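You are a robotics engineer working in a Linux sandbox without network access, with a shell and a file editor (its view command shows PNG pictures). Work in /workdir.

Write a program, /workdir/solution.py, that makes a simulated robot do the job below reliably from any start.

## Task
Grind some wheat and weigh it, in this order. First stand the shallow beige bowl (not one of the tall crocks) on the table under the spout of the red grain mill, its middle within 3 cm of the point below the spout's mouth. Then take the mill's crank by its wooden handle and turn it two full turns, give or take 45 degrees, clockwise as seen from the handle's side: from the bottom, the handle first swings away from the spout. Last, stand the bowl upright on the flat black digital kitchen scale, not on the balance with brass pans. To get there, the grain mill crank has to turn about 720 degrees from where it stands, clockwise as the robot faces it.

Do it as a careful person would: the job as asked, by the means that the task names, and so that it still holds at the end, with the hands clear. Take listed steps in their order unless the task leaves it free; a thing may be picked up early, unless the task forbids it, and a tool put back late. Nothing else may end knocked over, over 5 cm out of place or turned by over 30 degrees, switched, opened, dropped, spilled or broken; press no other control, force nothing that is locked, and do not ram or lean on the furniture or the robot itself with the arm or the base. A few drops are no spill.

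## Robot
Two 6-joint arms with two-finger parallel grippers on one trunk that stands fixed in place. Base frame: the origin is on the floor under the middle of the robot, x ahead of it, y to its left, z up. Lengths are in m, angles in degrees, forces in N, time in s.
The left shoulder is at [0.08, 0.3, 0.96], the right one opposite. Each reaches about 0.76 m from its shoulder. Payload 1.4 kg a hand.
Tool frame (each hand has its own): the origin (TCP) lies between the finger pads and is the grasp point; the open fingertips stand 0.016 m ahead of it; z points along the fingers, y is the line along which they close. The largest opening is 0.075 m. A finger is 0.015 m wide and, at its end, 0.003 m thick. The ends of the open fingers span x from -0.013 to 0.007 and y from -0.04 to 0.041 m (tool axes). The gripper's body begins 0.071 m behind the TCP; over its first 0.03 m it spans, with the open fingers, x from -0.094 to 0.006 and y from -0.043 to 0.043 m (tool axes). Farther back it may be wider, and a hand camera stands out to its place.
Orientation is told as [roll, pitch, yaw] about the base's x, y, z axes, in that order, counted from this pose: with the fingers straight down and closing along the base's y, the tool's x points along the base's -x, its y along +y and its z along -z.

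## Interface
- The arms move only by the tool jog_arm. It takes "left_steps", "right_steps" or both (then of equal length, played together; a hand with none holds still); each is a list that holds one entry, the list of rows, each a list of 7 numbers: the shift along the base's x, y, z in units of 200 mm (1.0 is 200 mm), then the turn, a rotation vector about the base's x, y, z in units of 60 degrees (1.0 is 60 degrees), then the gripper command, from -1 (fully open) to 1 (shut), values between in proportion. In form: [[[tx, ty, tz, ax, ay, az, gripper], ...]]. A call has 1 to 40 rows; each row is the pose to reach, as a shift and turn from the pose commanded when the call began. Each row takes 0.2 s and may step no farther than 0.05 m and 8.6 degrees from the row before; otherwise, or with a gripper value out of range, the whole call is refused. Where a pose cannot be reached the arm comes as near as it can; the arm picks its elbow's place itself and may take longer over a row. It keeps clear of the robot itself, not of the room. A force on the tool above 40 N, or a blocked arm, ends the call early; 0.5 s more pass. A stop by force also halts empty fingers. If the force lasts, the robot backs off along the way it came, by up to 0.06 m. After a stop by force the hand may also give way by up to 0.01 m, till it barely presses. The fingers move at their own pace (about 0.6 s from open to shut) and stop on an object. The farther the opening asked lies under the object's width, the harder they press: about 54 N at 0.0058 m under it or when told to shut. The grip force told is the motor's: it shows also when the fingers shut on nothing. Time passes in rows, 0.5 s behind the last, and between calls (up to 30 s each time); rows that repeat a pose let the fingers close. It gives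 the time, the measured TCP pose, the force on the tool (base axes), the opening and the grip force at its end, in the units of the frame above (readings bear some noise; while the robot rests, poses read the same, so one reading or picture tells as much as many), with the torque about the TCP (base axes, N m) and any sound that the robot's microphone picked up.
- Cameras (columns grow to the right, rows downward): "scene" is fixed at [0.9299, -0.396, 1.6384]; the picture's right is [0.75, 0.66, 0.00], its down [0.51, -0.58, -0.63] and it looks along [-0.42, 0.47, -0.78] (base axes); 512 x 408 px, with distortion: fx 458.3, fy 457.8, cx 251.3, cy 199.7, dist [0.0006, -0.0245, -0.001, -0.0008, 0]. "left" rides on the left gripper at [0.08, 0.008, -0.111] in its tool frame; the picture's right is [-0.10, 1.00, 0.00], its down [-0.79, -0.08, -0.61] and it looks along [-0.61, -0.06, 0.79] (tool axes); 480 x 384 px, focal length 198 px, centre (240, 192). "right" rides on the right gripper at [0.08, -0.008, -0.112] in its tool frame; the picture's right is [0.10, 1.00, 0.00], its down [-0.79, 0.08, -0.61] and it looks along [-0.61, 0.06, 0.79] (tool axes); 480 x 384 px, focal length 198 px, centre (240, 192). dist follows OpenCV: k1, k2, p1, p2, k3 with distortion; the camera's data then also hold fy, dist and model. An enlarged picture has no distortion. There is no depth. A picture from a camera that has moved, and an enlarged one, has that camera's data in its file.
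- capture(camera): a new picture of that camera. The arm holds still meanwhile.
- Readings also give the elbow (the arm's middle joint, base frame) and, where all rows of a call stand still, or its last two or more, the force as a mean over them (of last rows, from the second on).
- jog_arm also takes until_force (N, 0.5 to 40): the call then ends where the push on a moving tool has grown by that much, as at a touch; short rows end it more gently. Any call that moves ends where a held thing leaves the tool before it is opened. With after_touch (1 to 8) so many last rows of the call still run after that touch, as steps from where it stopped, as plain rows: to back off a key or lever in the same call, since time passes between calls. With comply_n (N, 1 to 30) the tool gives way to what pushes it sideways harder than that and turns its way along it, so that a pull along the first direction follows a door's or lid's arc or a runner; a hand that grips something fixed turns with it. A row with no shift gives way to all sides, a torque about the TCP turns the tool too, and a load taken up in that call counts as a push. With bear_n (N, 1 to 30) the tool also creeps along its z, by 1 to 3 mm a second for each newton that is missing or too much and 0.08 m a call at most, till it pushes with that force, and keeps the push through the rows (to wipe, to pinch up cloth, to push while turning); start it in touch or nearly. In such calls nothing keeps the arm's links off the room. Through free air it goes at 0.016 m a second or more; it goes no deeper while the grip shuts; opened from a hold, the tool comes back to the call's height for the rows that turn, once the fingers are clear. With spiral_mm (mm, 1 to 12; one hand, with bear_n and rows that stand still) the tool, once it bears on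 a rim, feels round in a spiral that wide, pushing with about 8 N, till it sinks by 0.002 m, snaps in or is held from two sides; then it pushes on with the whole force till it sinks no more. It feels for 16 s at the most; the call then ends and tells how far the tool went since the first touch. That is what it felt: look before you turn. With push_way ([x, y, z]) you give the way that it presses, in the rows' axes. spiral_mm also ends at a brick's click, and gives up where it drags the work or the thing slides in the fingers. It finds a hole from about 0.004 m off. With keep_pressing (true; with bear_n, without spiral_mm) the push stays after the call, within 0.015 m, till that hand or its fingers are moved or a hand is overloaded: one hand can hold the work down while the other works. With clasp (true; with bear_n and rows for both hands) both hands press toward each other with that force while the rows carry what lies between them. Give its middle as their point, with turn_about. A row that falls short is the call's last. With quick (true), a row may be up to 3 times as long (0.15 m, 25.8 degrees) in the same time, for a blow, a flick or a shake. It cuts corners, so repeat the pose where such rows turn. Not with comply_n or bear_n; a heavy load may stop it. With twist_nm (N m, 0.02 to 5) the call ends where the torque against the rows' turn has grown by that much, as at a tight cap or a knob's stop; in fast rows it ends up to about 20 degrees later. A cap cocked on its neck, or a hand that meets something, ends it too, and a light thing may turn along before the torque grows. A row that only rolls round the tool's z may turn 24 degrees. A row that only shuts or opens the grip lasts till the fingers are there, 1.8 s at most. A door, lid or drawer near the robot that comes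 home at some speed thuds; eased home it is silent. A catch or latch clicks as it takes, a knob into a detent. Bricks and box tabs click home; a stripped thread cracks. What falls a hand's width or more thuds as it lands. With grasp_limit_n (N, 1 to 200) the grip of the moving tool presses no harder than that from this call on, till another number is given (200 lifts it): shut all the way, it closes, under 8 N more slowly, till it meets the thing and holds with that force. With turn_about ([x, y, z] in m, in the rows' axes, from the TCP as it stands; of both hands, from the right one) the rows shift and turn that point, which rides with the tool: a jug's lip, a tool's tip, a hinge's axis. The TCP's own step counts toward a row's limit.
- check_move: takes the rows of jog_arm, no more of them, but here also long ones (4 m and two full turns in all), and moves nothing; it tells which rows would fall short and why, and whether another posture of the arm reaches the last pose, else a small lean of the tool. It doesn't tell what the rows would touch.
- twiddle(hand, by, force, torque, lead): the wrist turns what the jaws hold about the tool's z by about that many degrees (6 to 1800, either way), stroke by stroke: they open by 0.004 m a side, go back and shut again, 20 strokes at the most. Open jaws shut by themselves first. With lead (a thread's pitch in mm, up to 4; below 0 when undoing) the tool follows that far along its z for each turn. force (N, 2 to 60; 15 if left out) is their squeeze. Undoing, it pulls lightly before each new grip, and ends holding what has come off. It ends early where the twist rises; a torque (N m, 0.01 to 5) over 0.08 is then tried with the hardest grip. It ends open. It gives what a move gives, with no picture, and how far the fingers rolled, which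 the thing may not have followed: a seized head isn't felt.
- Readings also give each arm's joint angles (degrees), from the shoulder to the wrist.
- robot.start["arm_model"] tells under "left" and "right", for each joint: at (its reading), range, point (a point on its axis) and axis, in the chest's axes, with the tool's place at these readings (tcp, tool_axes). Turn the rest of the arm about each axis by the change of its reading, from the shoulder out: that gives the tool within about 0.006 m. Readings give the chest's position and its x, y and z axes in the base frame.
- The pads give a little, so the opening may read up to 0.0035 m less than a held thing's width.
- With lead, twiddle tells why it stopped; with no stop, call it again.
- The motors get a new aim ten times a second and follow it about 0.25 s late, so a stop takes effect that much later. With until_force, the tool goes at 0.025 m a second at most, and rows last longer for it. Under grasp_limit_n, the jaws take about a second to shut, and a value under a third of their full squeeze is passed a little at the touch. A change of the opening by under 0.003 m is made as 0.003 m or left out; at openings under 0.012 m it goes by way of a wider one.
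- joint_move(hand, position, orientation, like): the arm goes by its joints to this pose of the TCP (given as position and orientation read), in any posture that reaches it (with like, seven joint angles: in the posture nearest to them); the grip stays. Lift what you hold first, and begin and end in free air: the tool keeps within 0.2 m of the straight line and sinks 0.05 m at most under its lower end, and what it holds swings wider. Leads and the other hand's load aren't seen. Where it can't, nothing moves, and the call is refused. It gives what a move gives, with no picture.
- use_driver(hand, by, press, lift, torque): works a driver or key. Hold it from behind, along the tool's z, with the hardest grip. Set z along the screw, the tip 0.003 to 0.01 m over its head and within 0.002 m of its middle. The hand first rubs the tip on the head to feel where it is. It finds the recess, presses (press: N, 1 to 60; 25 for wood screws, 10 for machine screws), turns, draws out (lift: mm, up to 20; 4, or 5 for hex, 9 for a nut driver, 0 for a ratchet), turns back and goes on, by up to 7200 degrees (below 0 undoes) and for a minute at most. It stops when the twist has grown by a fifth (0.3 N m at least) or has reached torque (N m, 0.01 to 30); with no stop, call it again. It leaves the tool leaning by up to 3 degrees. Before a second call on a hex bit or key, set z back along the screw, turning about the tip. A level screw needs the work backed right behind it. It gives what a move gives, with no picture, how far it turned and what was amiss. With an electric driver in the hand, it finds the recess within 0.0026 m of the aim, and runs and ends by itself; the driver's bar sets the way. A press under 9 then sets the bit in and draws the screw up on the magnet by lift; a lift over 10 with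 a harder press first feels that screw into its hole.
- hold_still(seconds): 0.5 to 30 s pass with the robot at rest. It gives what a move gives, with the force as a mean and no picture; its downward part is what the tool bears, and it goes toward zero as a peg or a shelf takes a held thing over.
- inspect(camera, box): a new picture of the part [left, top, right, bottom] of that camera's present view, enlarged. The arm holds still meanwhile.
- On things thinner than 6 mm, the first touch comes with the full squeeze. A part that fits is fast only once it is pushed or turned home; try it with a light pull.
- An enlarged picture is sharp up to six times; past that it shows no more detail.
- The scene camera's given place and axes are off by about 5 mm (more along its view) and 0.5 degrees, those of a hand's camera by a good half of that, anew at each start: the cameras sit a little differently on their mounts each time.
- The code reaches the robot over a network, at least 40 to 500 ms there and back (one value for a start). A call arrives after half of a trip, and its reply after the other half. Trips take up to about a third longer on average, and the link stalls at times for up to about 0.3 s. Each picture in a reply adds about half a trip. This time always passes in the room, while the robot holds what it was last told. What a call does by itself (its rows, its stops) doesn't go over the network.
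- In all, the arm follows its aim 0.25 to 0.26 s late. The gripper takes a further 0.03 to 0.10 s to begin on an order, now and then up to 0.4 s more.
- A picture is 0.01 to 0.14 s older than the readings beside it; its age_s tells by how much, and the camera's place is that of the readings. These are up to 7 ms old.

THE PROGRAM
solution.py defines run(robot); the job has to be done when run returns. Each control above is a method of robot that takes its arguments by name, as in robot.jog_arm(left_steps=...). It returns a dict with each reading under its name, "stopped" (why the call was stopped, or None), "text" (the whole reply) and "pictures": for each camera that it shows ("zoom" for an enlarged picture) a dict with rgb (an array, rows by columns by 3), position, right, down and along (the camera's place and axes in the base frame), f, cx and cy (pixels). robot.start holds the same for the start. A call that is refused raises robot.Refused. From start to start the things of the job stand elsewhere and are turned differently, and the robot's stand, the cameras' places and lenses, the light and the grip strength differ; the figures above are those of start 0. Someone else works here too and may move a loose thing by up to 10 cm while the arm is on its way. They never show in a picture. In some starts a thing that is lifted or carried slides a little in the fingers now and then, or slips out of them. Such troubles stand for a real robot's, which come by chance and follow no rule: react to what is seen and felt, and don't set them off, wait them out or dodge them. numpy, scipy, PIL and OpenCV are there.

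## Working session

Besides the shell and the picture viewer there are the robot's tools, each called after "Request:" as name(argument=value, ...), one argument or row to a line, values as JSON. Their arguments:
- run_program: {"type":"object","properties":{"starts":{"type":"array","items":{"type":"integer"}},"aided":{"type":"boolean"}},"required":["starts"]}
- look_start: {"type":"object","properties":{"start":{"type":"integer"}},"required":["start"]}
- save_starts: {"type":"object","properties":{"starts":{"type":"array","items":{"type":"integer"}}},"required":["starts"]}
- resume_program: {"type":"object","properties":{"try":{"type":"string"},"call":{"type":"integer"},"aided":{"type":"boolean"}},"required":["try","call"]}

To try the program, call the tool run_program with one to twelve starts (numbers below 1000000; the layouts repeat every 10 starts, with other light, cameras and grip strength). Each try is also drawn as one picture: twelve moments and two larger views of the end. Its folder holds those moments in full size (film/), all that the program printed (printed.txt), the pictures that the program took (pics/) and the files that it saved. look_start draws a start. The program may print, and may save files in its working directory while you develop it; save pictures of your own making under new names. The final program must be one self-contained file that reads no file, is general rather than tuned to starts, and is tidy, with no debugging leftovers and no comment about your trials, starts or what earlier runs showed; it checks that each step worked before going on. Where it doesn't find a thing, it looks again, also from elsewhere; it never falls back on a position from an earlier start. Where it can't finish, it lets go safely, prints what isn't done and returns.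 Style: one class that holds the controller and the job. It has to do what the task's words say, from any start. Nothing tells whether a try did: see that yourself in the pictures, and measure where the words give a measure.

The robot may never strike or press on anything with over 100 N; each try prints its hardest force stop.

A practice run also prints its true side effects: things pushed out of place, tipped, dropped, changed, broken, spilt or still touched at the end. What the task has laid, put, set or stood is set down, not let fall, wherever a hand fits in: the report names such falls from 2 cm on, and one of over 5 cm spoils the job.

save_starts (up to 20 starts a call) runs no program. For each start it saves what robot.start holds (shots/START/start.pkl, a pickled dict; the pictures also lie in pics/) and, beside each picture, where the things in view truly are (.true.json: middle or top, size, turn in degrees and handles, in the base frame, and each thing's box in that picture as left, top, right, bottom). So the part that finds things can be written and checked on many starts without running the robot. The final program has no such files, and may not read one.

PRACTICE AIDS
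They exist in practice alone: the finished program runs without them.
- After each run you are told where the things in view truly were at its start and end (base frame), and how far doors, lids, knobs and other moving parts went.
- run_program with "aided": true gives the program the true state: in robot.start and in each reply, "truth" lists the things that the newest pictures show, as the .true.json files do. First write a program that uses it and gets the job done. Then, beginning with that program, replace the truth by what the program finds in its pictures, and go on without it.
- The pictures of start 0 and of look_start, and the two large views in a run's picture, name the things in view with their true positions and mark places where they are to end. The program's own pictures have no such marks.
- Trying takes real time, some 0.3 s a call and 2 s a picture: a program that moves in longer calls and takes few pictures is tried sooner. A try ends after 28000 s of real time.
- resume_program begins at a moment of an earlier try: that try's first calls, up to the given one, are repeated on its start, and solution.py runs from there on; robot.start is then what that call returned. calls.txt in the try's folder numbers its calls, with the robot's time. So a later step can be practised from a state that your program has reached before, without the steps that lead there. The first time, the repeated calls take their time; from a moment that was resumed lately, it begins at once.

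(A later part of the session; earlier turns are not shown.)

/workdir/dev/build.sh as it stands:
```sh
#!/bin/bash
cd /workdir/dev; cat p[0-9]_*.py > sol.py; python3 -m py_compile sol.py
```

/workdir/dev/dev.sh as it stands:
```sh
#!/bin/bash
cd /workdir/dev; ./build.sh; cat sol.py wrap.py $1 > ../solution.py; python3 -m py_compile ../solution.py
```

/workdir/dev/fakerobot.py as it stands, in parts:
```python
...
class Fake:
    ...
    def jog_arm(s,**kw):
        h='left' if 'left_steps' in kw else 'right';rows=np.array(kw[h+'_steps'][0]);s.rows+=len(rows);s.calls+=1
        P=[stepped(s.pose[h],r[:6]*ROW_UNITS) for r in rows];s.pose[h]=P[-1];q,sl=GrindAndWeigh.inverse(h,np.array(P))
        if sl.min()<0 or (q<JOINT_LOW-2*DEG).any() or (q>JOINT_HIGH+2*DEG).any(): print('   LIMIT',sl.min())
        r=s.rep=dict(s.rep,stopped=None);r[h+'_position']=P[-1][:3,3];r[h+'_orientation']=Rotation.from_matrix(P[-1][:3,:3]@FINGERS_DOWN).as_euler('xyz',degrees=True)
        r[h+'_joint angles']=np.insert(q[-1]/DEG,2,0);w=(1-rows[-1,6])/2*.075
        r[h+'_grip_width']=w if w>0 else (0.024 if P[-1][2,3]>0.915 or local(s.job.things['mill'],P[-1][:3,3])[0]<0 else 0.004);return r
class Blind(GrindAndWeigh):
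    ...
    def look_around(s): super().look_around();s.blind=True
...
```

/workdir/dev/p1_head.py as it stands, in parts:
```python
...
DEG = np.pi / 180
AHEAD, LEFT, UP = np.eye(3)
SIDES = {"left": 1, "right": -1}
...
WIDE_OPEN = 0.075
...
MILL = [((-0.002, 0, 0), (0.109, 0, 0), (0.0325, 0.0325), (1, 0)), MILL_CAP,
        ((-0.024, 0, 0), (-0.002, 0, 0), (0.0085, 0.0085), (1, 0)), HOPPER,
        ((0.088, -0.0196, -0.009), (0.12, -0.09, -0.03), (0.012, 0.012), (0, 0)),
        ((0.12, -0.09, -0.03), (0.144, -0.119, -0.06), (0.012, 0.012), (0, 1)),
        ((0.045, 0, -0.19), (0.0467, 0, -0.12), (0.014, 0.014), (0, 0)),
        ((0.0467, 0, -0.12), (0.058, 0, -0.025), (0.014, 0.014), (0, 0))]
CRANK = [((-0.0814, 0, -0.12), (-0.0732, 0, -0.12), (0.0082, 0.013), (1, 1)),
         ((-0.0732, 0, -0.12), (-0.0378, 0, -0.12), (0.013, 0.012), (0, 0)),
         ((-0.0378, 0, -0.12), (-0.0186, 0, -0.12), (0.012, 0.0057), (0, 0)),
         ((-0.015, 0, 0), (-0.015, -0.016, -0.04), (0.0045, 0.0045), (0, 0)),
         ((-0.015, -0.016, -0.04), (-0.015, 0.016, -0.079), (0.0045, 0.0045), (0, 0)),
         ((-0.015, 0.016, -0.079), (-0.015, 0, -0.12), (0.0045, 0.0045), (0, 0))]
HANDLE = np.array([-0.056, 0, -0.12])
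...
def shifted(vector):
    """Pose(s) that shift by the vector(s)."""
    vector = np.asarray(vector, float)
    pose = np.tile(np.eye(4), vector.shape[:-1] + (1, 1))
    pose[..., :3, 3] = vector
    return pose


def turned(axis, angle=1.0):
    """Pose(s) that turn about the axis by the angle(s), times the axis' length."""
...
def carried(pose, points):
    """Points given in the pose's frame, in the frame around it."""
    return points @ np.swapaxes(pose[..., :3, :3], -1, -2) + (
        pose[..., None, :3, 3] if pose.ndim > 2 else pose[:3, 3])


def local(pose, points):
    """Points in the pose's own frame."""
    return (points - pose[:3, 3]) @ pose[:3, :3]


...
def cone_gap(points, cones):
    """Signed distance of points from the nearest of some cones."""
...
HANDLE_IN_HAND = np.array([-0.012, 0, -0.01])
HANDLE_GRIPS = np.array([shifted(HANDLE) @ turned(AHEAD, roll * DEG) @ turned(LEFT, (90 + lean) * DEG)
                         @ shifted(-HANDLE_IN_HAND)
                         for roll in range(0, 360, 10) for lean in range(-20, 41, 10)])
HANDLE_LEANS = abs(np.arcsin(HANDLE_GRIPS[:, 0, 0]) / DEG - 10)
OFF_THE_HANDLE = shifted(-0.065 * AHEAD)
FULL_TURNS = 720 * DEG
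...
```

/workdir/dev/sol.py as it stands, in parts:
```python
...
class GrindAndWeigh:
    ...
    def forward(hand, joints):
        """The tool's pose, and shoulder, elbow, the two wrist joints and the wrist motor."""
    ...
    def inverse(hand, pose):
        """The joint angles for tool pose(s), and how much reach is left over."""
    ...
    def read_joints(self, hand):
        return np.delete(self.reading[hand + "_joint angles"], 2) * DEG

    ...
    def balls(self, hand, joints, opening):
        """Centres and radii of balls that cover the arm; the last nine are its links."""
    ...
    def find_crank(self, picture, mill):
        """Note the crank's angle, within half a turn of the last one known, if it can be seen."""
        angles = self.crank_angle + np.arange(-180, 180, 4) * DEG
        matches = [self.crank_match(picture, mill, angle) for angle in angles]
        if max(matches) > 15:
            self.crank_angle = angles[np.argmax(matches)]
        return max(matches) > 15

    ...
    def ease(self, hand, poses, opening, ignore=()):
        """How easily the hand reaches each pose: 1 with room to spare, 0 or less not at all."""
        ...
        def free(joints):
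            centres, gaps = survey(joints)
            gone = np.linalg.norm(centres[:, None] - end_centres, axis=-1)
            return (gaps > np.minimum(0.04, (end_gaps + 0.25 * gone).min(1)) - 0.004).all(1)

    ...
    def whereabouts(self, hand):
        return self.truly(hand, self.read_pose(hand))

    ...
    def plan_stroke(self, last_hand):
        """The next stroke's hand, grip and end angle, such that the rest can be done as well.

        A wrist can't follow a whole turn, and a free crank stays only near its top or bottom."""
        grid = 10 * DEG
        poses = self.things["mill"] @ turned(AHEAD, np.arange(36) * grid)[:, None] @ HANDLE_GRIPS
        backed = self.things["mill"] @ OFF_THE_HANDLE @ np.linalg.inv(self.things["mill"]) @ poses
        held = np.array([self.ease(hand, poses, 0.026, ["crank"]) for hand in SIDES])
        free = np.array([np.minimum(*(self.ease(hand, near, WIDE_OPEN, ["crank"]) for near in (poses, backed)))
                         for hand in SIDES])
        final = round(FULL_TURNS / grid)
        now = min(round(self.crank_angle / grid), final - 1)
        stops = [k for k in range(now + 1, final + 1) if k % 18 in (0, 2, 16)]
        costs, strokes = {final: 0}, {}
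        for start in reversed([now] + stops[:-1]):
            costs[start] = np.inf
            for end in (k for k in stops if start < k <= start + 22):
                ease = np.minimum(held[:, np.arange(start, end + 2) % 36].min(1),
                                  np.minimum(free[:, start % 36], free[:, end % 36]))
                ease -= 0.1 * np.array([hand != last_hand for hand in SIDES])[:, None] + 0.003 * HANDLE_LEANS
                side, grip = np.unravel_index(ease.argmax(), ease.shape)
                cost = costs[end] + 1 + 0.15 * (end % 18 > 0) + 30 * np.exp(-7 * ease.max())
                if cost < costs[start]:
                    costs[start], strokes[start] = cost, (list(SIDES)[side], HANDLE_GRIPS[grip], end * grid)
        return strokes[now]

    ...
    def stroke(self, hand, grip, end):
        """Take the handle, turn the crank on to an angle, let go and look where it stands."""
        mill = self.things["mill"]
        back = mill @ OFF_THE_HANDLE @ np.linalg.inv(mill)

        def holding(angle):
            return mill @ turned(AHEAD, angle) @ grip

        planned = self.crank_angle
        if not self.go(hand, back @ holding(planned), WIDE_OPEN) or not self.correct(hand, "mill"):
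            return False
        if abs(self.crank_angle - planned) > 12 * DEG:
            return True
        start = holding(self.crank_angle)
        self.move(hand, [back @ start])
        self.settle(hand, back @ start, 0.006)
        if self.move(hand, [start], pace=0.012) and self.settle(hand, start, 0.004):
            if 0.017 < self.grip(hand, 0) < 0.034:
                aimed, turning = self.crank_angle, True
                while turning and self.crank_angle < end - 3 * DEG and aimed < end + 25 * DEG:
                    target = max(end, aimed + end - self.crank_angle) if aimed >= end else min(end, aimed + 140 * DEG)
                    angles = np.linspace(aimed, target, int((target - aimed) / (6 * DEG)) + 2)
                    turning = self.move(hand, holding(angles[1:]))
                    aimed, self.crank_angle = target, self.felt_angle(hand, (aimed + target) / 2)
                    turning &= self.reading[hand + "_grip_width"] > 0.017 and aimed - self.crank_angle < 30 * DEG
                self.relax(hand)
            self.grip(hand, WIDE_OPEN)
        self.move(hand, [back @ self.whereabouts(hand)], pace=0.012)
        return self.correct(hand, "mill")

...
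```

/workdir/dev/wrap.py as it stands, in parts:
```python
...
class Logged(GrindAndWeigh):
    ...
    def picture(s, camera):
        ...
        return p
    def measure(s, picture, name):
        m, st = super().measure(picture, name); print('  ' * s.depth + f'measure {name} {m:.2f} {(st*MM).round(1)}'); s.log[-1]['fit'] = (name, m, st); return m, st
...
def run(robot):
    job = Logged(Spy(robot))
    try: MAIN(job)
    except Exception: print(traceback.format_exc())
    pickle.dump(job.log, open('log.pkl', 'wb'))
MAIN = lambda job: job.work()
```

```bash
cd /workdir/dev; export OMP_NUM_THREADS=1; sed -i 's/P\[-1\]\[2,3\]>0.915 or //' fakerobot.py; cat > t9.py <<'EOF'
from fakerobot import *
np.set_printoptions(suppress=True,linewidth=200,precision=2)
for i in eval(sys.argv[1]):
    f=Fake(i);s=f.job=Blind(f);s.say=[];s.look_around()
    grid=10*DEG
    poses = s.things["mill"] @ turned(AHEAD, np.arange(36) * grid)[:, None] @ HANDLE_GRIPS
    backed = s.things["mill"] @ OFF_THE_HANDLE @ np.linalg.inv(s.things["mill"]) @ poses
    for hand in SIDES:
        held=s.ease(hand,poses,0.026,['crank']);free=np.minimum(*(s.ease(hand, near, WIDE_OPEN, ["crank"]) for near in (poses, backed)))
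        out=[]
        for a,b in((0,18),(18,36),(0,16),(2,16),(2,18),(16,20),(20,34),(20,36),(18,34),(34,38)):
            e=np.minimum(held[np.arange(a,b+2)%36].min(0),np.minimum(free[a%36],free[b%36]));g=e.argmax();out.append(f'{a}-{b}:{e.max():.2f}({g//7*10},{g%7*10-20})')
        print(i,hand[0],' '.join(out))
EOF
python3 t9.py '[2,0,1,3,5]'
```

```text
2 l 0-18:-1.00(0,-20) 18-36:0.17(60,20) 0-16:-0.80(300,10) 2-16:-0.80(300,10) 2-18:-1.00(0,-20) 16-20:1.00(100,10) 20-34:0.95(60,40) 20-36:0.69(50,40) 18-34:0.56(70,40) 34-38:0.72(0,40)
2 r 0-18:-0.29(310,10) 18-36:-0.32(60,0) 0-16:-0.13(330,30) 2-16:0.09(330,30) 2-18:-0.17(320,20) 16-20:1.00(230,20) 20-34:-0.29(130,0) 20-36:-0.30(110,0) 18-34:-0.32(130,0) 34-38:0.84(60,30)
0 l 0-18:0.03(280,30) 18-36:0.31(80,40) 0-16:1.00(280,40) 2-16:1.00(260,30) 2-18:1.00(260,30) 16-20:1.00(100,10) 20-34:1.00(60,20) 20-36:1.00(70,40) 18-34:1.00(80,20) 34-38:1.00(0,20)
0 r 0-18:-1.00(0,-20) 18-36:-1.00(0,-20) 0-16:-1.00(0,-20) 2-16:-1.00(0,-20) 2-18:-1.00(0,-20) 16-20:-1.00(0,-20) 20-34:-1.00(0,-20) 20-36:-1.00(0,-20) 18-34:-1.00(0,-20) 34-38:-1.00(0,-20)
1 l 0-18:0.58(280,20) 18-36:-0.70(60,10) 0-16:0.72(290,20) 2-16:1.00(270,10) 2-18:1.00(270,10) 16-20:1.00(130,10) 20-34:0.51(60,20) 20-36:0.47(60,20) 18-34:0.25(80,20) 34-38:1.00(0,20)
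1 r 0-18:-1.00(0,-20) 18-36:-1.00(0,-20) 0-16:-1.00(0,-20) 2-16:-1.00(0,-20) 2-18:-1.00(0,-20) 16-20:-1.00(0,-20) 20-34:-1.00(0,-20) 20-36:-1.00(0,-20) 18-34:-1.00(0,-20) 34-38:-1.00(0,-20)
3 l 0-18:1.00(270,0) 18-36:0.96(80,10) 0-16:1.00(260,-20) 2-16:1.00(240,-20) 2-18:1.00(270,0) 16-20:1.00(140,0) 20-34:1.00(60,10) 20-36:1.00(60,0) 18-34:1.00(80,10) 34-38:1.00(0,0)
3 r 0-18:-1.00(0,-20) 18-36:-1.00(0,-20) 0-16:-1.00(0,-20) 2-16:-1.00(0,-20) 2-18:-1.00(0,-20) 16-20:-1.00(0,-20) 20-34:-1.00(0,-20) 20-36:-1.00(0,-20) 18-34:-1.00(0,-20) 34-38:-1.00(0,-20)
5 l 0-18:1.00(270,30) 18-36:0.94(80,20) 0-16:1.00(270,30) 2-16:1.00(250,20) 2-18:1.00(250,20) 16-20:1.00(100,10) 20-34:1.00(60,10) 20-36:1.00(60,10) 18-34:1.00(80,10) 34-38:1.00(0,10)
5 r 0-18:-1.00(0,-20) 18-36:-1.00(0,-20) 0-16:-1.00(180,-20) 2-16:-0.75(170,-20) 2-18:-1.00(0,-20) 16-20:1.00(250,40) 20-34:-1.00(0,-20) 20-36:-1.00(0,-20) 18-34:-1.00(0,-20) 34-38:1.00(60,30)
```

```bash
cd /workdir/dev; export OMP_NUM_THREADS=1; cat > t9.py <<'EOF'
from fakerobot import *
np.set_printoptions(suppress=True,linewidth=200,precision=2)
L=list(range(-60,91,10))
G=np.array([shifted(HANDLE) @ turned(AHEAD, roll * DEG) @ turned(LEFT, (90 + lean) * DEG) @ shifted(-HANDLE_IN_HAND) for roll in range(0, 360, 10) for lean in L])
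for i in eval(sys.argv[1]):
    f=Fake(i);s=f.job=Blind(f);s.say=[];s.look_around()
    grid=10*DEG
    poses = s.things["mill"] @ turned(AHEAD, np.arange(36) * grid)[:, None] @ G
    backed = poses@shifted(-0.05*UP)
    # crank arm clearance per grip
    q=np.array([0,0,90,0,90,0])*DEG;P,_=s.forward('left',q);c,r=s.balls('left',q,0.05);c=local(P,c[:-9]);arm=(cone_gap(carried(G,c),CRANK[3:]+MILL[2:3])-r[:-9]).min(1)
    if i==2: print(arm.reshape(36,-1)[::3]*1000)
    for hand in SIDES:
        held=np.minimum(s.ease(hand,poses,0.026,['crank']),arm/0.012);free=np.minimum(*(s.ease(hand, near, WIDE_OPEN, ["crank"]) for near in (poses, backed)))
        out=[]
        for a,b in((0,18),(18,36),(0,16),(2,16),(2,18),(3,15),(20,34),(20,36),(18,34),(21,33)):
            e=np.minimum(held[np.arange(a,b+2)%36].min(0),np.minimum(free[a%36],free[b%36]));g=e.argmax();out.append(f'{a}-{b}:{e.max():.2f}({g//len(L)*10},{L[g%len(L)]})')
        print(i,hand[0],' '.join(out))
EOF
python3 t9.py '[2,0,1]'
```

```text
[[ 16.77  16.88  17.64  18.92  20.61  22.65  25.19  28.28  31.68  31.12  20.36   6.65  -4.54 -12.33  -8.81 -31.  ]
 [  9.35   9.41  10.75  13.1   16.12  19.57  23.24  27.04  27.99  22.67   8.81  -1.57 -10.36 -15.34  -3.64 -11.48]
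 [  9.21   6.56   5.46   6.25   8.69  12.18  16.25  20.57  23.69  24.2   24.98  16.39  10.06   4.47  -0.81  -2.62]
 [ 16.57  12.72   9.45   7.19   6.43   7.39   9.82  13.24  17.23  21.5   24.77  25.29  26.07  27.08  22.82  18.34]
 [ 22.4   19.38  16.68  14.44  12.86  12.19  12.59  14.12  16.64  19.94  23.8   28.    30.17  30.91  29.83  26.42]
 [ 23.36  21.27  20.09  19.47  19.28  19.57  20.43  21.9   24.01  26.72  29.95  33.56  34.79  33.8   30.58  27.74]
 [ -7.06  10.96  19.33  17.93  17.03  16.73  17.18  18.44  20.52  23.33  26.75  30.6   33.12  33.56  30.39  27.61]
 [ 20.51  16.99  13.84  11.28   9.64   9.23  10.2   12.4   15.56  19.35  23.52  27.47  28.04  28.86  27.78  23.83]
 [ 13.21   9.52   6.75   5.48   6.1    8.4   11.82  15.86  20.17  23.63  24.09  24.83  25.81  22.83  18.17  13.54]
 [  7.9    6.52   6.83   8.74  11.79  15.52  19.6   23.82  25.09  25.78  26.6   21.95  17.31  12.84   8.78   5.53]
 [ 12.19  12.59  13.95  16.04  18.64  21.58  24.77  28.11  30.21  29.62  25.05  20.81  16.66   7.65  -0.89  -6.81]
 [ 19.74  19.3   19.37  19.89  20.87  22.74  25.37  28.51  31.94  22.94  11.52   0.57  -2.88  -3.51  -5.1  -10.04]]
2 l 0-18:-1.00(0,-60) 18-36:0.13(60,20) 0-16:-0.75(300,10) 2-16:-0.66(300,10) 2-18:-1.00(0,-60) 3-15:-0.30(290,20) 20-34:0.95(60,40) 20-36:0.69(50,40) 18-34:0.44(70,30) 21-33:0.95(60,40)
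2 r 0-18:-0.19(240,0) 18-36:-0.19(60,0) 0-16:0.24(330,20) 2-16:0.34(320,20) 2-18:-0.02(300,10) 3-15:0.68(330,30) 20-34:-0.15(130,0) 20-36:-0.16(110,0) 18-34:-0.19(130,0) 21-33:-0.12(130,0)
0 l 0-18:0.26(270,40) 18-36:0.28(80,40) 0-16:1.00(280,30) 2-16:1.00(260,30) 2-18:1.00(260,30) 3-15:1.00(250,30) 20-34:1.00(60,20) 20-36:1.00(70,40) 18-34:1.00(80,20) 21-33:1.00(50,10)
0 r 0-18:-1.00(0,-60) 18-36:-1.00(0,-60) 0-16:-1.00(0,-60) 2-16:-1.00(0,-60) 2-18:-1.00(0,-60) 3-15:-1.00(0,-60) 20-34:-1.00(0,-60) 20-36:-1.00(0,-60) 18-34:-1.00(0,-60) 21-33:-1.00(0,-60)
1 l 0-18:0.58(280,20) 18-36:-0.65(70,10) 0-16:0.77(290,20) 2-16:1.00(270,10) 2-18:1.00(270,10) 3-15:1.00(260,10) 20-34:0.68(60,20) 20-36:0.49(60,20) 18-34:0.35(80,20) 21-33:0.94(60,20)
1 r 0-18:-1.00(0,-60) 18-36:-1.00(0,-60) 0-16:-1.00(0,-60) 2-16:-1.00(0,-60) 2-18:-1.00(0,-60) 3-15:-1.00(0,-60) 20-34:-1.00(0,-60) 20-36:-1.00(0,-60) 18-34:-1.00(0,-60) 21-33:-1.00(0,-60)
```

```bash
cd /workdir/dev; export OMP_NUM_THREADS=1; python3 - <<'EOF'
s=open('p1_head.py').read()
s=s.replace("OFF_THE_HANDLE = shifted(-0.065 * AHEAD)","OFF_THE_HANDLE = shifted(-0.055 * UP)")
s=s.replace("/ DEG - 10)","/ DEG + 20)")
open('p1_head.py','w').write(s)
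s=open('p5_job.py').read()
s=s.replace('''        backed = self.things["mill"] @ OFF_THE_HANDLE @ np.linalg.inv(self.things["mill"]) @ poses
''','''        backed = poses @ OFF_THE_HANDLE
''')
s=s.replace("in (0, 2, 16)]","in (0, 1, 2, 3, 15, 16, 17)]")
s=s.replace("0.15 * (end % 18 > 0)","2 * np.sin(end * grid) ** 2")
s=s.replace('''        mill = self.things["mill"]
        back = mill @ OFF_THE_HANDLE @ np.linalg.inv(mill)

        def holding(angle):
            return mill @ turned(AHEAD, angle) @ grip
''','''        def holding(angle):
            return self.things["mill"] @ turned(AHEAD, angle) @ grip
''')
s=s.replace("back @ holding(planned)","holding(planned) @ OFF_THE_HANDLE").replace("back @ start","start @ OFF_THE_HANDLE").replace("back @ self.whereabouts(hand)","self.whereabouts(hand) @ OFF_THE_HANDLE")
open('p5_job.py','w').write(s)
EOF
./dev.sh; python3 -c "
from sol import *
print(HANDLE_LEANS[:7])"; time python3 fakerobot.py 'range(10)'
```

```text
[4.00000000e+01 3.00000000e+01 2.00000000e+01 1.00000000e+01
 7.10542736e-15 1.00000000e+01 2.00000000e+01]
The wheat is ground and the bowl stands on the scale.
1 l0.94/12 r-1.00/0 l>160 l>210 l>370 l>530 l>570 l>720 l0.97/12 r-1.00/13 rows 1058 calls 112 7s
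The wheat is ground and the bowl stands on the scale.
0 l0.93/12 r-1.00/0 l>170 l>340 l>380 l>550 l>720 l0.19/13 r-1.00/13 relay0.99 l0.97/12 r-1.00/6 l0.51/6 r1.00/6 rows 1344 calls 129 11s
The wheat is ground and the bowl stands on the scale.
3 l-1.00/6 r0.96/11 l>180 l>360 l>540 l>720 l0.19/13 r0.85/4 rows 999 calls 94 5s
Stopped: the bowl is out of reach. Not done: standing the bowl under the spout; turning the crank twice; standing the bowl on the scale
4 l-1.00/0 r-1.00/13 relay-1.00 rows 0 calls 0 2s
The wheat is ground and the bowl stands on the scale.
5 l-1.00/6 r0.93/12 l>180 l>360 l>540 l>720 l-1.00/6 r0.99/12 rows 1143 calls 101 7s
The wheat is ground and the bowl stands on the scale.
6 l-1.00/13 r0.90/12 l>180 l>360 l>540 l>720 l-1.00/13 r0.92/5 rows 1047 calls 96 5s
The wheat is ground and the bowl stands on the scale.
7 l-1.00/6 r0.93/12 l>180 l>360 l>540 l>720 l-1.00/13 r0.87/12 rows 1063 calls 96 6s
The wheat is ground and the bowl stands on the scale.
8 l0.28/12 r-1.00/0 relay0.42 l0.28/12 r-1.00/6 l0.97/12 r-1.00/6 l>170 l>340 l>380 l>550 l>720 l0.10/12 r-1.00/13 relay0.99 l0.97/12 r-1.00/6 l1.00/6 r1.00/6 rows 1601 calls 152 9s
Stopped: the bowl is out of reach. Not done: standing the bowl under the spout; turning the crank twice; standing the bowl on the scale
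9 l-1.00/0 r-0.19/6 relay-0.09 l-1.00/6 r-0.19/6 rows 0 calls 0 2s
Stopped: the crank could not be turned all the way. Not done: turning the crank twice; standing the bowl on the scale
2 l-1.00/13 r0.11/13 relay0.11 r>20 r>150 ROUTE right False 1.3 r>20 r>150 ROUTE right False 1.3 r>20 r>150 ROUTE right False 1.1 r>20 r>150 ROUTE right False 1.2 r>20 r>150 ROUTE right False 1.3 r>20 r>150 ROUTE right False 1.3 r>20 r>150 ROUTE right False 1.4 r>20 r>150 ROUTE right False 1.3 r>20 r>150 ROUTE right False 1.1 r>20 r>150 ROUTE right False 1.1 rows 3294 calls 224 60s
real	1m6.563s
user	1m49.717s
sys	0m1.907s
```

Request:
run_program(
  starts=[3],
  aided=true,
)

```text
start 3: the program ran to its end; ended at 279 s after 128 calls; force stops 0; side effects: none; picture: runs/008_start3/film.png
truly, at the start (base frame, m): flour bowl middle [0.721, -0.156, 0.871], turned -167.0 degrees; grain mill catching spot top [0.704, -0.088, 0.84], turned -135.0 degrees; grain mill crank middle [0.66, 0.132, 0.952], turned to -0.0 degrees (shut 0.0, open 360.0); kitchen scale pan top [0.536, -0.273, 0.858], turned 45.0 degrees; kitchen scale middle [0.549, -0.286, 0.849], turned 45.0 degrees; kitchen scale tare button middle [0.648, -0.308, 0.859], slid to -0.0 (shut 0.0, open 0.002); left balance tray middle [0.4, -0.548, 0.958], turned to 0.0 degrees (shut -12.0, open 12.0); utensil drawer middle [0.596, -0.304, 0.712], slid to 0.0 (shut 0.0, open 0.319); kitchen balance middle [0.311, -0.636, 0.92], turned -135.0 degrees
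truly, at the end (base frame, m): flour bowl middle [0.553, -0.273, 0.889], turned 147.0 degrees; grain mill catching spot top [0.704, -0.088, 0.84], turned -135.0 degrees; grain mill crank middle [0.66, 0.131, 0.952], turned to 719.8 degrees (shut 0.0, open 360.0); kitchen scale pan top [0.536, -0.273, 0.858], turned 45.0 degrees; right balance tray middle [0.223, -0.725, 0.958], turned to 0.0 degrees (shut -12.0, open 12.0); half kilo weight middle [0.028, -0.721, 0.87], turned -135.0 degrees; balance beam middle [0.311, -0.636, 0.921], turned to -0.0 degrees (shut -9.0, open 9.0); kitchen balance middle [0.311, -0.636, 0.92], turned -135.0 degrees; left balance tray middle [0.4, -0.548, 0.958], turned to 0.0 degrees (shut -12.0, open 12.0); two hundred gram weight middle [-0.018, -0.767, 0.862], turned -135.0 degrees; two hundred gram weight middle [-0.057, -0.806, 0.862], turned -135.0 degrees; hundred gram weight middle [-0.092, -0.841, 0.858], turned -135.0 degrees; tool drawer middle [0.146, -0.754, 0.712], slid to 0.0 (shut 0.0, open 0.319)
truly, parts that move: grain mill crank turns from 0 (shut) to 360 (open) degrees: -0 at the start, -0 to 719.8 on the way, 719.8 at the end; kitchen scale tare button slides from 0 (shut) to 2 (open) mm: -0 at the start, -0 to -0 on the way, -0 at the end; left balance tray turns from -12 (shut) to 12 (open) degrees: 0 at the start, 0 to 0 on the way, 0 at the end; utensil drawer slides from 0 (shut) to 319 (open) mm: 0 at the start, 0 to 0 on the way, 0 at the end; tool drawer slides from 0 (shut) to 319 (open) mm: 0 at the start, 0 to 0 on the way, 0 at the end; right balance tray turns from -12 (shut) to 12 (open) degrees: 0 at the start, 0 to 0 on the way, 0 at the end; balance beam turns from -9 (shut) to 9 (open) degrees: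 -0 at the start, -0 to -0 on the way, -0 at the end
0.5  1.2  2.7  0.3] (call 106, t 237.7)
    move right True P[ 0.638 -0.088  0.896] off[-2 -1  4  0  0  0] F[-7 -2  1] w0.0446 f0.0 (call 107, t 240.3)
      move right True P[ 0.64  -0.086  0.894] off[ 0 -1  6  0  0  0] F[-4 -1  0] w0.0446 f0.0 (call 108, t 241.0)
    settle True miss [ 0.9  0.2  2.1  0.  -0.5  0.1] (call 108, t 241.0)
    grip right 0.0068 P[ 0.641 -0.086  0.894] off[ 1  0  6  0 -1  0] F[ 0 -1  2] w0.0068 f54.1 (call 109, t 242.2)
    move right True P[ 0.636 -0.087  0.897] off[-4 -1 -8  0  1  0] F[-7 -2 -3] w0.0068 f53.8 (call 110, t 243.5)
      move right True P[ 0.634 -0.089  0.899] off[ -9  -3 -15  -1   3   0] F[-11  -2  -4] w0.0068 f54.2 (call 111, t 244.3)
      move right True P[ 0.634 -0.088  0.9  ] off[-13  -5 -21  -2   5  -1] F[-4 -2 -2] w0.0068 f54.1 (call 112, t 245.1)
      move right True P[ 0.637 -0.088  0.902] off[-14  -6 -26  -2   6  -1] F[-8 -2 -4] w0.0068 f54.0 (call 113, t 245.8)
    settle True miss [-2.6 -1.2 -6.3 -0.1  1.6 -0.5] (call 113, t 245.8)
    move right True P[ 0.513 -0.206  0.92 ] off[-13   2 -26   0   5   0] F[ 6  2 -2] w0.0068 f54.2 (call 114, t 251.0)
      move right True P[ 0.514 -0.209  0.924] off[-13   4 -27   1   6   0] F[ 4  2 -3] w0.0068 f54.2 (call 115, t 251.8)
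      move right True P[ 0.514 -0.212  0.927] off[-14   4 -26   1   5   0] F[ 6  2 -3] w0.0068 f54.0 (call 116, t 252.5)
    settle True miss [-0.3  0.3  0.4  0.  -0.1  0.2] (call 116, t 252.5)
    [pic 21 call 117 scene] bowl [0.542, -0.273, 0.902] tilt 2 crank 719.8
    locate scale near [ 0.541 -0.282  0.84 ] tilt 0 match 0.95
      move right True P[ 0.515 -0.212  0.917] off[-13   4 -15   1   4   0] F[0 1 0] w0.0068 f54.1 (call 118, t 254.2)
      relax right None P[ 0.521 -0.213  0.913] off[-1  1  0  0  0  0] F[1 0 0] w0.0068 f54.3 (call 121, t 257.3)
    set_down right None P[ 0.521 -0.213  0.913] off[-1  1  0  0  0  0] F[1 0 0] w0.0068 f54.3 (call 121, t 257.3)
    grip right 0.045 P[ 0.521 -0.213  0.913] off[-1  0  0  0  0  0] F[0 1 0] w0.045 f0.1 (call 122, t 258.2)
    move right True P[ 0.481 -0.207  0.974] off[ 0 -1 -8  0  1  0] F[ 1 -1 -2] w0.045 f0.2 (call 123, t 260.6)
  park right None P[ 0.081 -0.53   1.095] off[ 1 -1 -3  0  0  0] F[-2 -1  1] w0.045 f0.1 (call 127, t 278.5)
  [pic 22 call 128 scene] bowl [0.553, -0.273, 0.889] tilt 0 crank 719.8
  locate bowl near [ 0.548 -0.271  0.858] tilt 0 match 1.00
  locate scale near [ 0.541 -0.283  0.84 ] tilt 0 match 0.95
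The wheat is ground and the bowl stands on the scale.
```

```bash
cd /workdir; cut -c1-170 runs/008_start3/printed.txt | head -150
```

```text
[pic 0 call 1 scene] bowl [0.721, -0.156, 0.871] tilt 0 crank -0.0
locate mill any [0.68  0.106 1.04 ] tilt 0 match 0.90
[pic 1 call 2 scene] bowl [0.721, -0.156, 0.871] tilt 0 crank -0.0
locate bowl any [ 0.714 -0.154  0.84 ] tilt 0 match 0.97
locate scale any [ 0.542 -0.282  0.84 ] tilt 0 match 0.95
> bring_bowl 0.017
  [pic 2 call 3 scene] bowl [0.721, -0.156, 0.871] tilt 0 crank -0.0
  locate bowl near [ 0.714 -0.154  0.84 ] tilt 0 match 0.97
  locate scale near [ 0.542 -0.282  0.84 ] tilt 0 match 0.95
  plan_carry left ease -1.00 style 6 places 18..20 (call 3, t 0.0)
  plan_carry right ease 0.96 style 11 places 49..49 (call 3, t 0.0)
  > carry_bowl right 11
      park left None P[0.081 0.53  1.098] off[1 1 0 0 0 0] F[1 2 0] w0.075 f0.1 (call 6, t 16.5)
      grip right 0.045 P[ 0.398 -0.299  0.884] off[0 0 0 0 0 0] F[0 0 0] w0.045 f0.0 (call 7, t 17.4)
    go right True P[ 0.642 -0.222  0.963] off[-3 -2  2  0  0  0] F[-13  -3  -3] w0.045 f0.1 (call 9, t 24.2)
    [pic 3 call 10 scene] bowl [0.721, -0.156, 0.871] tilt 0 crank -0.0
    locate bowl near [ 0.715 -0.154  0.84 ] tilt 0 match 0.96
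      [pic 4 call 11 right] bowl [0.721, -0.156, 0.871] tilt 0 crank -0.0
      measure bowl 0.91 [11.  -3.4 -3.3  2.  -2.6 -1.   0. ]
    correct True shift [-11.2   4.7  -0.6] turn [ 1.6  1.7 -2.4] crank 0.0 (call 11, t 24.2)
      move right True P[ 0.667 -0.225  0.968] off[-1  2  8  0 -1  0] F[7 2 3] w0.045 f0.1 (call 12, t 25.7)
      move right True P[ 0.66  -0.226  0.961] off[ 1  1  5  0 -1  0] F[-8 -1 -2] w0.045 f0.1 (call 13, t 26.4)
    settle True miss [ 4.  -1.3 -1.1  0.8 -0.7 -0.7] (call 13, t 26.4)
    move right True P[ 0.694 -0.221  0.886] off[-2  2  2  0  0  0] F[-10   0  -1] w0.045 f0.0 (call 14, t 28.8)
      move right True P[ 0.696 -0.222  0.888] off[1 1 1 0 0 0] F[2 1 1] w0.045 f0.1 (call 15, t 29.5)
      move right True P[ 0.694 -0.221  0.885] off[ 3  2 -3  0  0  0] F[6 1 0] w0.045 f0.0 (call 16, t 30.3)
      move right True P[ 0.69  -0.222  0.882] off[  0   0 -10   0   1   0] F[12  3  0] w0.045 f0.1 (call 17, t 31.1)
    settle True miss [-2.5 -1.3 -8.  -0.1  0.7  0. ] (call 17, t 31.1)
    grip right 0.0056 P[ 0.694 -0.219  0.888] off[ 3  4 -4  1  0  0] F[5 0 0] w0.0056 f53.9 (call 18, t 32.2)
    move right True P[ 0.688 -0.219  0.891] off[ -3   3 -19   0   2   0] F[-7 -1 -5] w0.0056 f53.7 (call 19, t 33.6)
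      move right True P[ 0.685 -0.223  0.894] off[ -9   0 -29   0   4   0] F[ 5  2 -3] w0.0056 f54.4 (call 20, t 34.4)
      move right True P[ 0.685 -0.223  0.897] off[-14  -2 -36  -1   6   1] F[ 0  0 -4] w0.0056 f54.2 (call 21, t 35.1)
      move right True P[ 0.69  -0.223  0.904] off[-16  -4 -37  -2   6   0] F[-12  -2  -5] w0.0056 f54.0 (call 22, t 35.9)
    settle True miss [-2.6 -2.5 -3.1 -1.2  1.2 -0.2] (call 22, t 35.9)
    move right True P[ 0.677 -0.16   0.906] off[-13  -7 -36  -2   5   1] F[-1  0 -5] w0.0056 f54.0 (call 23, t 41.0)
      move right True P[ 0.677 -0.157  0.907] off[-12  -8 -36  -3   6   0] F[ 6  0 -2] w0.0056 f54.0 (call 24, t 41.8)
    settle True miss [ 0.6 -2.8 -0.2 -0.9  0.2 -0.2] (call 24, t 41.8)
      move right True P[ 0.678 -0.156  0.894] off[-11  -8 -28  -3   5   0] F[-2 -2 -2] w0.0056 f54.1 (call 25, t 43.4)
      relax right None P[ 0.681 -0.156  0.891] off[-1 -1 -1  0  0  0] F[-3 -2 -1] w0.0056 f53.6 (call 27, t 45.5)
    set_down right None P[ 0.681 -0.156  0.891] off[-1 -1 -1  0  0  0] F[-3 -2 -1] w0.0056 f53.6 (call 27, t 45.5)
    grip right 0.0446 P[ 0.681 -0.156  0.892] off[ 0 -1 -1  0  0  0] F[-1 -1  0] w0.0446 f0.0 (call 28, t 46.5)
    move right True P[ 0.646 -0.159  0.957] off[ 3  0 -5  0  0  0] F[7 2 1] w0.0446 f0.1 (call 29, t 48.6)
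  park right None P[ 0.081 -0.532  1.1  ] off[ 1 -2  2 -1  0  0] F[ 2 -1  1] w0.0446 f0.0 (call 33, t 68.5)
  [pic 5 call 34 scene] bowl [0.702, -0.103, 0.871] tilt 0 crank -0.0
  locate bowl near [ 0.695 -0.101  0.84 ] tilt 0 match 0.90
  locate scale near [ 0.542 -0.283  0.84 ] tilt 0 match 0.98
> grind
  [pic 6 call 35 scene] bowl [0.702, -0.103, 0.871] tilt 0 crank -0.0
  locate bowl near [ 0.695 -0.101  0.84 ] tilt 0 match 0.90
  plan_stroke left to 180 (call 35, t 68.5)
  > stroke left 3.141592653589793
    go left True P[0.601 0.172 0.924] off[0 3 4 0 0 1] F[-4  0  4] w0.075 f0.0 (call 39, t 89.5)
      [pic 7 call 40 left] bowl [0.702, -0.103, 0.871] tilt 0 crank -0.0
      measure mill 0.80 [16.5  0.2  5.8 -2.1  1.8 -0.4  0.3]
    correct True shift [-16.5   0.5  -2.8] turn [-0.2 -0.4  2.8] crank 0.3 (call 40, t 89.5)
    move left True P[0.617 0.172 0.928] off[ 0  3  5  0 -1  1] F[-6  0  4] w0.075 f0.2 (call 41, t 91.7)
    settle True miss [-0.3  2.6  4.9  0.4 -1.2  0.6] (call 41, t 91.7)
    move left True P[0.655 0.132 0.929] off[-1  2  7  0 -1  0] F[-6  1  2] w0.075 f0.1 (call 42, t 93.3)
      move left True P[0.656 0.131 0.923] off[-1  2  6  0 -1  0] F[-5  1  2] w0.075 f0.0 (call 43, t 94.1)
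    settle True miss [-0.5  0.6  0.1 -0.1 -0.  -0.1] (call 43, t 94.1)
    grip left 0.0236 P[0.656 0.13  0.92 ] off[-1  1  2  0  0  0] F[-6  1  3] w0.0236 f53.7 (call 44, t 95.2)
    move left True P[0.732 0.205 1.102] off[  6   8 -20  -1   3   2] F[12  1  1] w0.0232 f54.2 (call 45, t 100.6)
    move left True P[0.683 0.155 1.155] off[ 9 10 -3  0 -1  3] F[12 -2  2] w0.0236 f54.0 (call 46, t 102.5)
    move left True P[0.672 0.145 1.157] off[ 8 10 -1  0 -1  2] F[14 -1  2] w0.0236 f54.4 (call 47, t 103.5)
    relax left None P[0.673 0.146 1.157] off[ 1  1 -1  0  0  0] F[2 0 0] w0.0232 f53.5 (call 48, t 104.3)
    grip left 0.075 P[0.673 0.146 1.157] off[ 1  1 -1  0  0  0] F[ 3 -1  0] w0.075 f0.1 (call 49, t 105.4)
    move left True P[0.636 0.181 1.15 ] off[ 3 -2 -7  0  1  0] F[ 8 -1  1] w0.075 f0.1 (call 50, t 107.0)
      [pic 8 call 51 left] bowl [0.702, -0.103, 0.871] tilt 0 crank 174.9
      measure mill 0.82 [ 3.2 -4.8 -8.3  1.4  0.4 -1.7 -4.8]
    correct True shift [-15.8   5.9   8.8] turn [-1.3  1.4  2. ] crank 176.0 (call 51, t 107.0)
  [pic 9 call 52 scene] bowl [0.702, -0.103, 0.871] tilt 0 crank 174.9
  locate bowl near [ 0.695 -0.101  0.84 ] tilt 0 match 0.90
  plan_stroke left to 360 (call 52, t 107.0)
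  > stroke left 6.283185307179586
    go left True P[0.625 0.178 1.154] off[-2  2  3  0  0  1] F[-5  0  1] w0.075 f0.1 (call 54, t 118.7)
      [pic 10 call 55 left] bowl [0.702, -0.103, 0.871] tilt 0 crank 174.9
      measure mill 0.77 [ 0.3 10.4 15.5  0.6  1.3 -1.7 -0.6]
    correct True shift [-14.4  -0.7  -3.1] turn [ 0.1 -0.2  2.8] crank 175.3 (call 55, t 118.7)
    move left True P[0.623 0.18  1.166] off[-3 -3  3  0 -1  0] F[-8 -2 -1] w0.075 f0.1 (call 56, t 121.0)
    settle True miss [-3.2 -3.1  3.2  0.2 -0.7  0.1] (call 56, t 121.0)
    move left True P[0.654 0.141 1.169] off[-4  3  5  0 -1  0] F[-9  0 -2] w0.075 f0.1 (call 57, t 122.5)
      move left True P[0.658 0.139 1.165] off[-3  3  6  0  0  0] F[-8  1 -1] w0.075 f0.1 (call 58, t 123.3)
    settle True miss [-0.1  0.9  1.7  0.1  0.1 -0. ] (call 58, t 123.3)
    grip left 0.0236 P[0.658 0.139 1.161] off[-3  3  1  0  1  0] F[-3  1 -1] w0.0236 f53.8 (call 59, t 124.5)
    move left True P[0.602 0.083 0.946] off[-9 -3  2  1  0 -2] F[-14   5   3] w0.0236 f53.9 (call 60, t 129.8)
    move left True P[0.665 0.146 0.916] off[-8 -3 -3  1  0 -1] F[-12   3   0] w0.0232 f54.3 (call 61, t 132.0)
    relax left None P[0.665 0.145 0.916] off[-1 -1  0  0  0  0] F[-1 -1  0] w0.0232 f53.8 (call 62, t 132.7)
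    grip left 0.075 P[0.665 0.145 0.916] off[-1 -1  0  0  0  0] F[ 1  0 -1] w0.075 f0.1 (call 63, t 133.9)
    move left True P[0.621 0.175 0.908] off[ 0 -3 -9  0  1  0] F[ 5 -1 -4] w0.075 f0.0 (call 64, t 135.5)
      [pic 11 call 65 left] bowl [0.702, -0.103, 0.871] tilt 0 crank 359.8
      measure mill 0.73 [  9.   -3.4 -13.   -0.3  -0.2  -2.3   1.8]
    correct True shift [-18.4   4.1   9.2] turn [0.4 2.  2.9] crank 359.0 (call 65, t 135.5)
  [pic 12 call 66 scene] bowl [0.702, -0.103, 0.871] tilt 0 crank 359.8
  locate bowl near [ 0.695 -0.101  0.84 ] tilt 0 match 0.89
  plan_stroke left to 540 (call 66, t 135.5)
  > stroke left 9.42477796076938
    go left True P[0.617 0.165 0.915] off[0 2 4 0 0 0] F[-4  0  2] w0.075 f0.0 (call 69, t 149.5)
      [pic 13 call 70 left] bowl [0.702, -0.103, 0.871] tilt 0 crank 359.8
      measure mill 0.78 [-0.2  9.9 11.3 -0.2 -0.5 -2.4  1.1]
    correct True shift [-16.9  -0.2  -3.4] turn [-0.1 -0.4  2.7] crank 360.1 (call 70, t 149.5)
    move left True P[0.616 0.166 0.92 ] off[-2 -3 -3  0  1  0] F[0 0 1] w0.075 f0.1 (call 71, t 151.8)
    settle True miss [-1.6 -3.3 -3.3 -0.2  0.6 -0.1] (call 71, t 151.8)
    move left True P[0.654 0.133 0.931] off[-3  2  7  0 -1  0] F[-6  0  2] w0.075 f0.1 (call 72, t 153.3)
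      move left True P[0.657 0.131 0.923] off[-2  2  6  0  0  0] F[-6  0  3] w0.075 f0.1 (call 73, t 154.1)
    settle True miss [ 0.4  0.4 -0.1  0.2  0.1  0.2] (call 73, t 154.1)
    grip left 0.0232 P[0.657 0.131 0.92 ] off[-1  2  3  0  0  0] F[-3  1  1] w0.0232 f53.8 (call 74, t 155.3)
    move left True P[0.732 0.205 1.102] off[  5   7 -20  -1   4   1] F[10  0  1] w0.0232 f54.7 (call 75, t 160.6)
    move left True P[0.683 0.155 1.154] off[ 8 10 -3  0  0  2] F[13 -2  2] w0.0232 f54.5 (call 76, t 162.6)
    move left True P[0.673 0.145 1.157] off[ 7  9 -1  0 -1  2] F[9 0 1] w0.0232 f53.8 (call 77, t 163.6)
    relax left None P[0.674 0.147 1.156] off[1 2 0 0 0 0] F[2 0 1] w0.0232 f54.0 (call 78, t 164.3)
    grip left 0.0747 P[0.673 0.146 1.156] off[ 0  1 -1  0  0  0] F[2 0 0] w0.0747 f0.0 (call 79, t 165.5)
    move left True P[0.636 0.182 1.151] off[ 2 -1 -6  0  1  0] F[ 4 -1  1] w0.0747 f0.2 (call 80, t 167.0)
      [pic 14 call 81 left] bowl [0.702, -0.103, 0.871] tilt 0 crank 534.0
      measure mill 0.77 [  3.9   3.2 -14.2  -0.4  -0.3  -2.5  -5.7]
    correct True shift [-14.8  -2.1   9.6] turn [0.6 2.1 2.8] crank 535.3 (call 81, t 167.0)
  [pic 15 call 82 scene] bowl [0.702, -0.103, 0.871] tilt 0 crank 534.0
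  locate bowl near [ 0.695 -0.101  0.84 ] tilt 0 match 0.90
  plan_stroke left to 720 (call 82, t 167.0)
  > stroke left 12.566370614359172
    go left True P[0.625 0.186 1.154] off[-2  1  3  0  0  1] F[-4  0  2] w0.0747 f0.0 (call 84, t 178.9)
      [pic 16 call 85 left] bowl [0.702, -0.103, 0.871] tilt 0 crank 534.0
      measure mill 0.80 [ 1.1  4.7  9.7 -1.3 -0.8 -2.  -0.4]
    correct True shift [-14.5  -1.9  -3. ] turn [-0.3 -0.2  3. ] crank 534.9 (call 85, t 178.9)
    move left True P[0.625 0.185 1.166] off[-2  0  2  0  0  0] F[-4  0 -1] w0.0747 f0.0 (call 86, t 181.4)
    settle True miss [-2.3 -0.2  2.1  0.2 -0.2  0.3] (call 86, t 181.4)
    move left True P[0.654 0.142 1.171] off[-5  1  5  0 -1  0] F[-14   0  -2] w0.0747 f0.0 (call 87, t 183.0)
      move left True P[0.659 0.141 1.167] off[-4  2  5  0  0  0] F[-14  -1  -2] w0.0747 f0.1 (call 88, t 183.8)
    settle True miss [0.1 0.5 0.4 0.1 0.1 0.2] (call 88, t 183.8)
    grip left 0.0232 P[0.66  0.14  1.163] off[-3  1  1  0  0  0] F[-4  1  0] w0.0232 f53.8 (call 89, t 185.0)
    move left True P[0.601 0.082 0.945] off[-9 -5  2  0  1 -2] F[-15   4   4] w0.0236 f54.4 (call 90, t 190.3)
    move left True P[0.666 0.146 0.914] off[-7 -4 -3  1  0 -1] F[-13   3   3] w0.0236 f54.3 (call 91, t 192.5)
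    relax left None P[0.666 0.145 0.914] off[ 0 -1  0  0  0  0] F[0 0 1] w0.0236 f54.0 (call 92, t 193.2)
    grip left 0.075 P[0.666 0.145 0.913] off[ 0 -1  0  0  0  0] F[1 0 0] w0.075 f0.1 (call 93, t 194.4)
    move left True P[0.622 0.176 0.907] off[ 0 -2 -9  0  1  0] F[ 5 -1 -3] w0.075 f0.0 (call 94, t 196.0)
      [pic 17 call 95 left] bowl [0.702, -0.103, 0.871] tilt 0 crank 719.8
      measure mill 0.75 [  9.2  -7.5 -13.7  -0.8  -0.9  -2.1   0.1]
    correct True shift [-18.9   6.8   8.4] turn [0.5 2.1 3. ] crank 717.4 (call 95, t 196.0)
> bring_bowl 0.025
  [pic 18 call 96 scene] bowl [0.702, -0.103, 0.871] tilt 0 crank 719.8
  locate bowl near [ 0.695 -0.101  0.84 ] tilt 0 match 0.89
  locate scale near [ 0.542 -0.283  0.84 ] tilt 0 match 0.98
  plan_carry left ease -0.11 style 6 places 18..15 (call 96, t 196.0)
  plan_carry right ease 0.86 style 4 places 32..22 (call 96, t 196.0)
  > carry_bowl right 4
      park left None P[0.08  0.53  1.095] off[ 0  1 -3  0  0  0] F[ 1  0 -4] w0.075 f0.0 (call 100, t 217.8)
    go right True P[ 0.606 -0.107  0.963] off[-4  1  2  0  1  0] F[-1  1  0] w0.0446 f0.1 (call 104, t 237.7)
    [pic 19 call 105 scene] bowl [0.702, -0.103, 0.871] tilt 0 crank 719.8
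    locate bowl near [ 0.695 -0.101  0.84 ] tilt 0 match 0.91
      [pic 20 call 106 right] bowl [0.702, -0.103, 0.871] tilt 0 crank 719.8
      measure bowl 0.92 [-0.8 -1.1  1.8 -1.  -2.   0.1  0. ]
```

View /workdir/runs/008_start3/film.png

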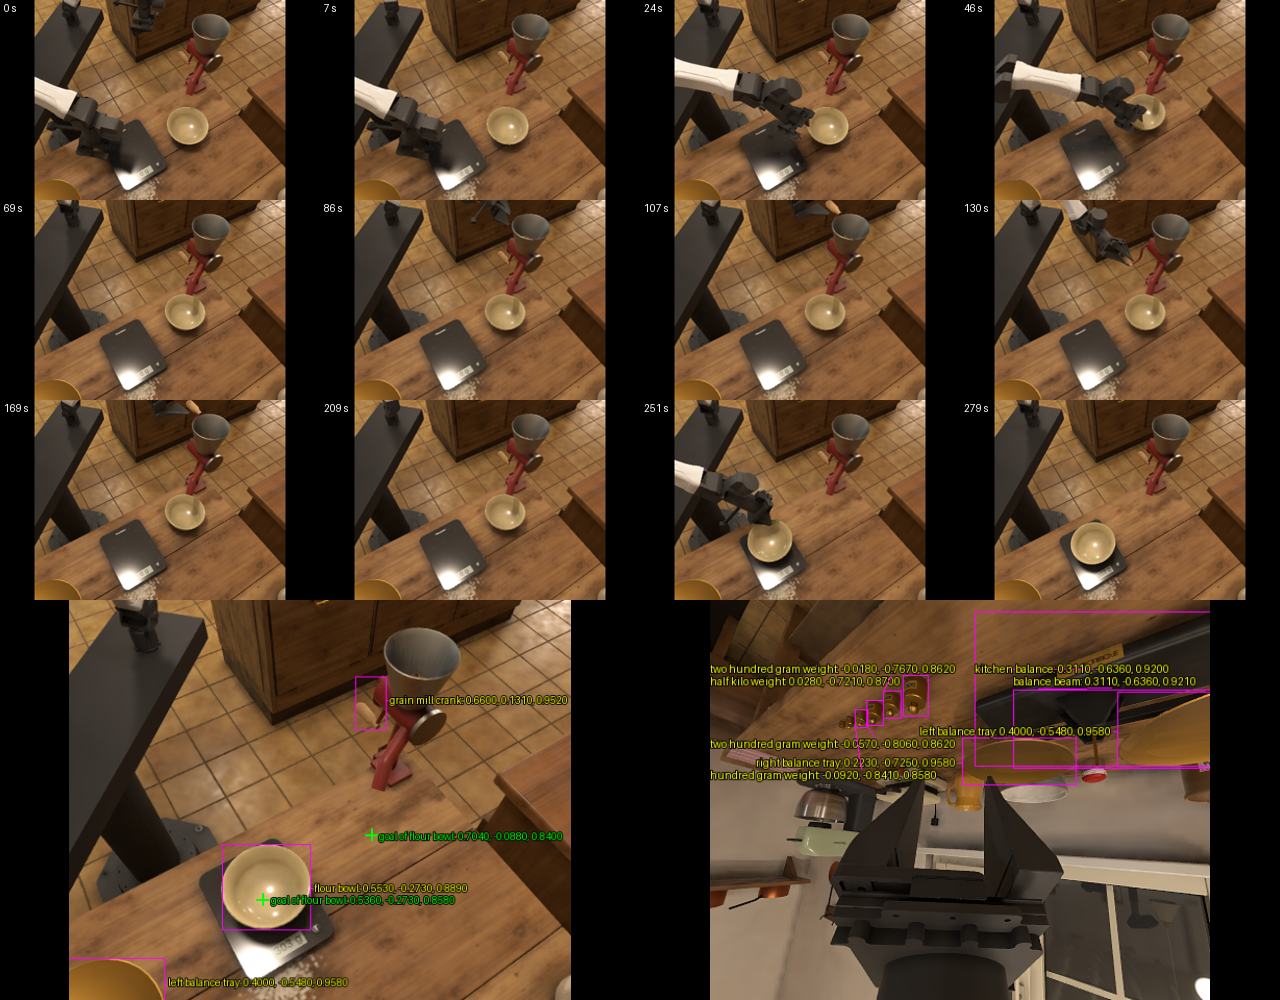

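```bash
cd /workdir/dev; export OMP_NUM_THREADS=1; python3 - <<'EOF'
s=open('wrap.py').read()
s=s.replace("    def measure(s, picture, name):","""    moves = []
    def play(s, hand, poses, *a, **k):
        q0 = s.read_joints(hand); a0 = s.inverse(hand, s.aim[hand])[0]; r = super().play(hand, poses, *a, **k)
        s.moves.append((hand, s.robot.n, a0, s.inverse(hand, np.array(poses))[0], q0, s.read_joints(hand), s.reading[hand + '_grip_width'], r)); return r
    def measure(s, picture, name):""")
s=s.replace("    pickle.dump(job.log, open('log.pkl', 'wb'))","    pickle.dump(job.log, open('log.pkl', 'wb')); pickle.dump(job.moves, open('moves.pkl', 'wb'))")
open('wrap.py','w').write(s)
EOF
cat > x1.py <<'EOF'
def MAIN(s):
    s.look_around()
    for end in (30, 45, 60, 75, 120, 135, 150, 210, 225, 240, 300, 315, 330):
        poses = s.things['mill'] @ turned(AHEAD, np.linspace(s.crank_angle, (end + 10) * DEG, 8))[:, None] @ HANDLE_GRIPS
        e = np.minimum(s.ease('left', poses, .075, ['crank']), s.ease('left', poses @ OFF_THE_HANDLE, .075, ['crank'])).min(0) - 0.003 * HANDLE_LEANS
        s.stroke('left', HANDLE_GRIPS[e.argmax()], end * DEG)
        s.robot.r.hold_still(seconds=5); p = s.picture('scene'); s.find_crank(p, s.things['mill'])
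        print('RESULT', end, s.crank_angle / DEG, [t['now'] for t in s.robot.truth if t['name'] == 'grain mill crank'])
EOF
./dev.sh x1.py
```

```text
(no output)
```

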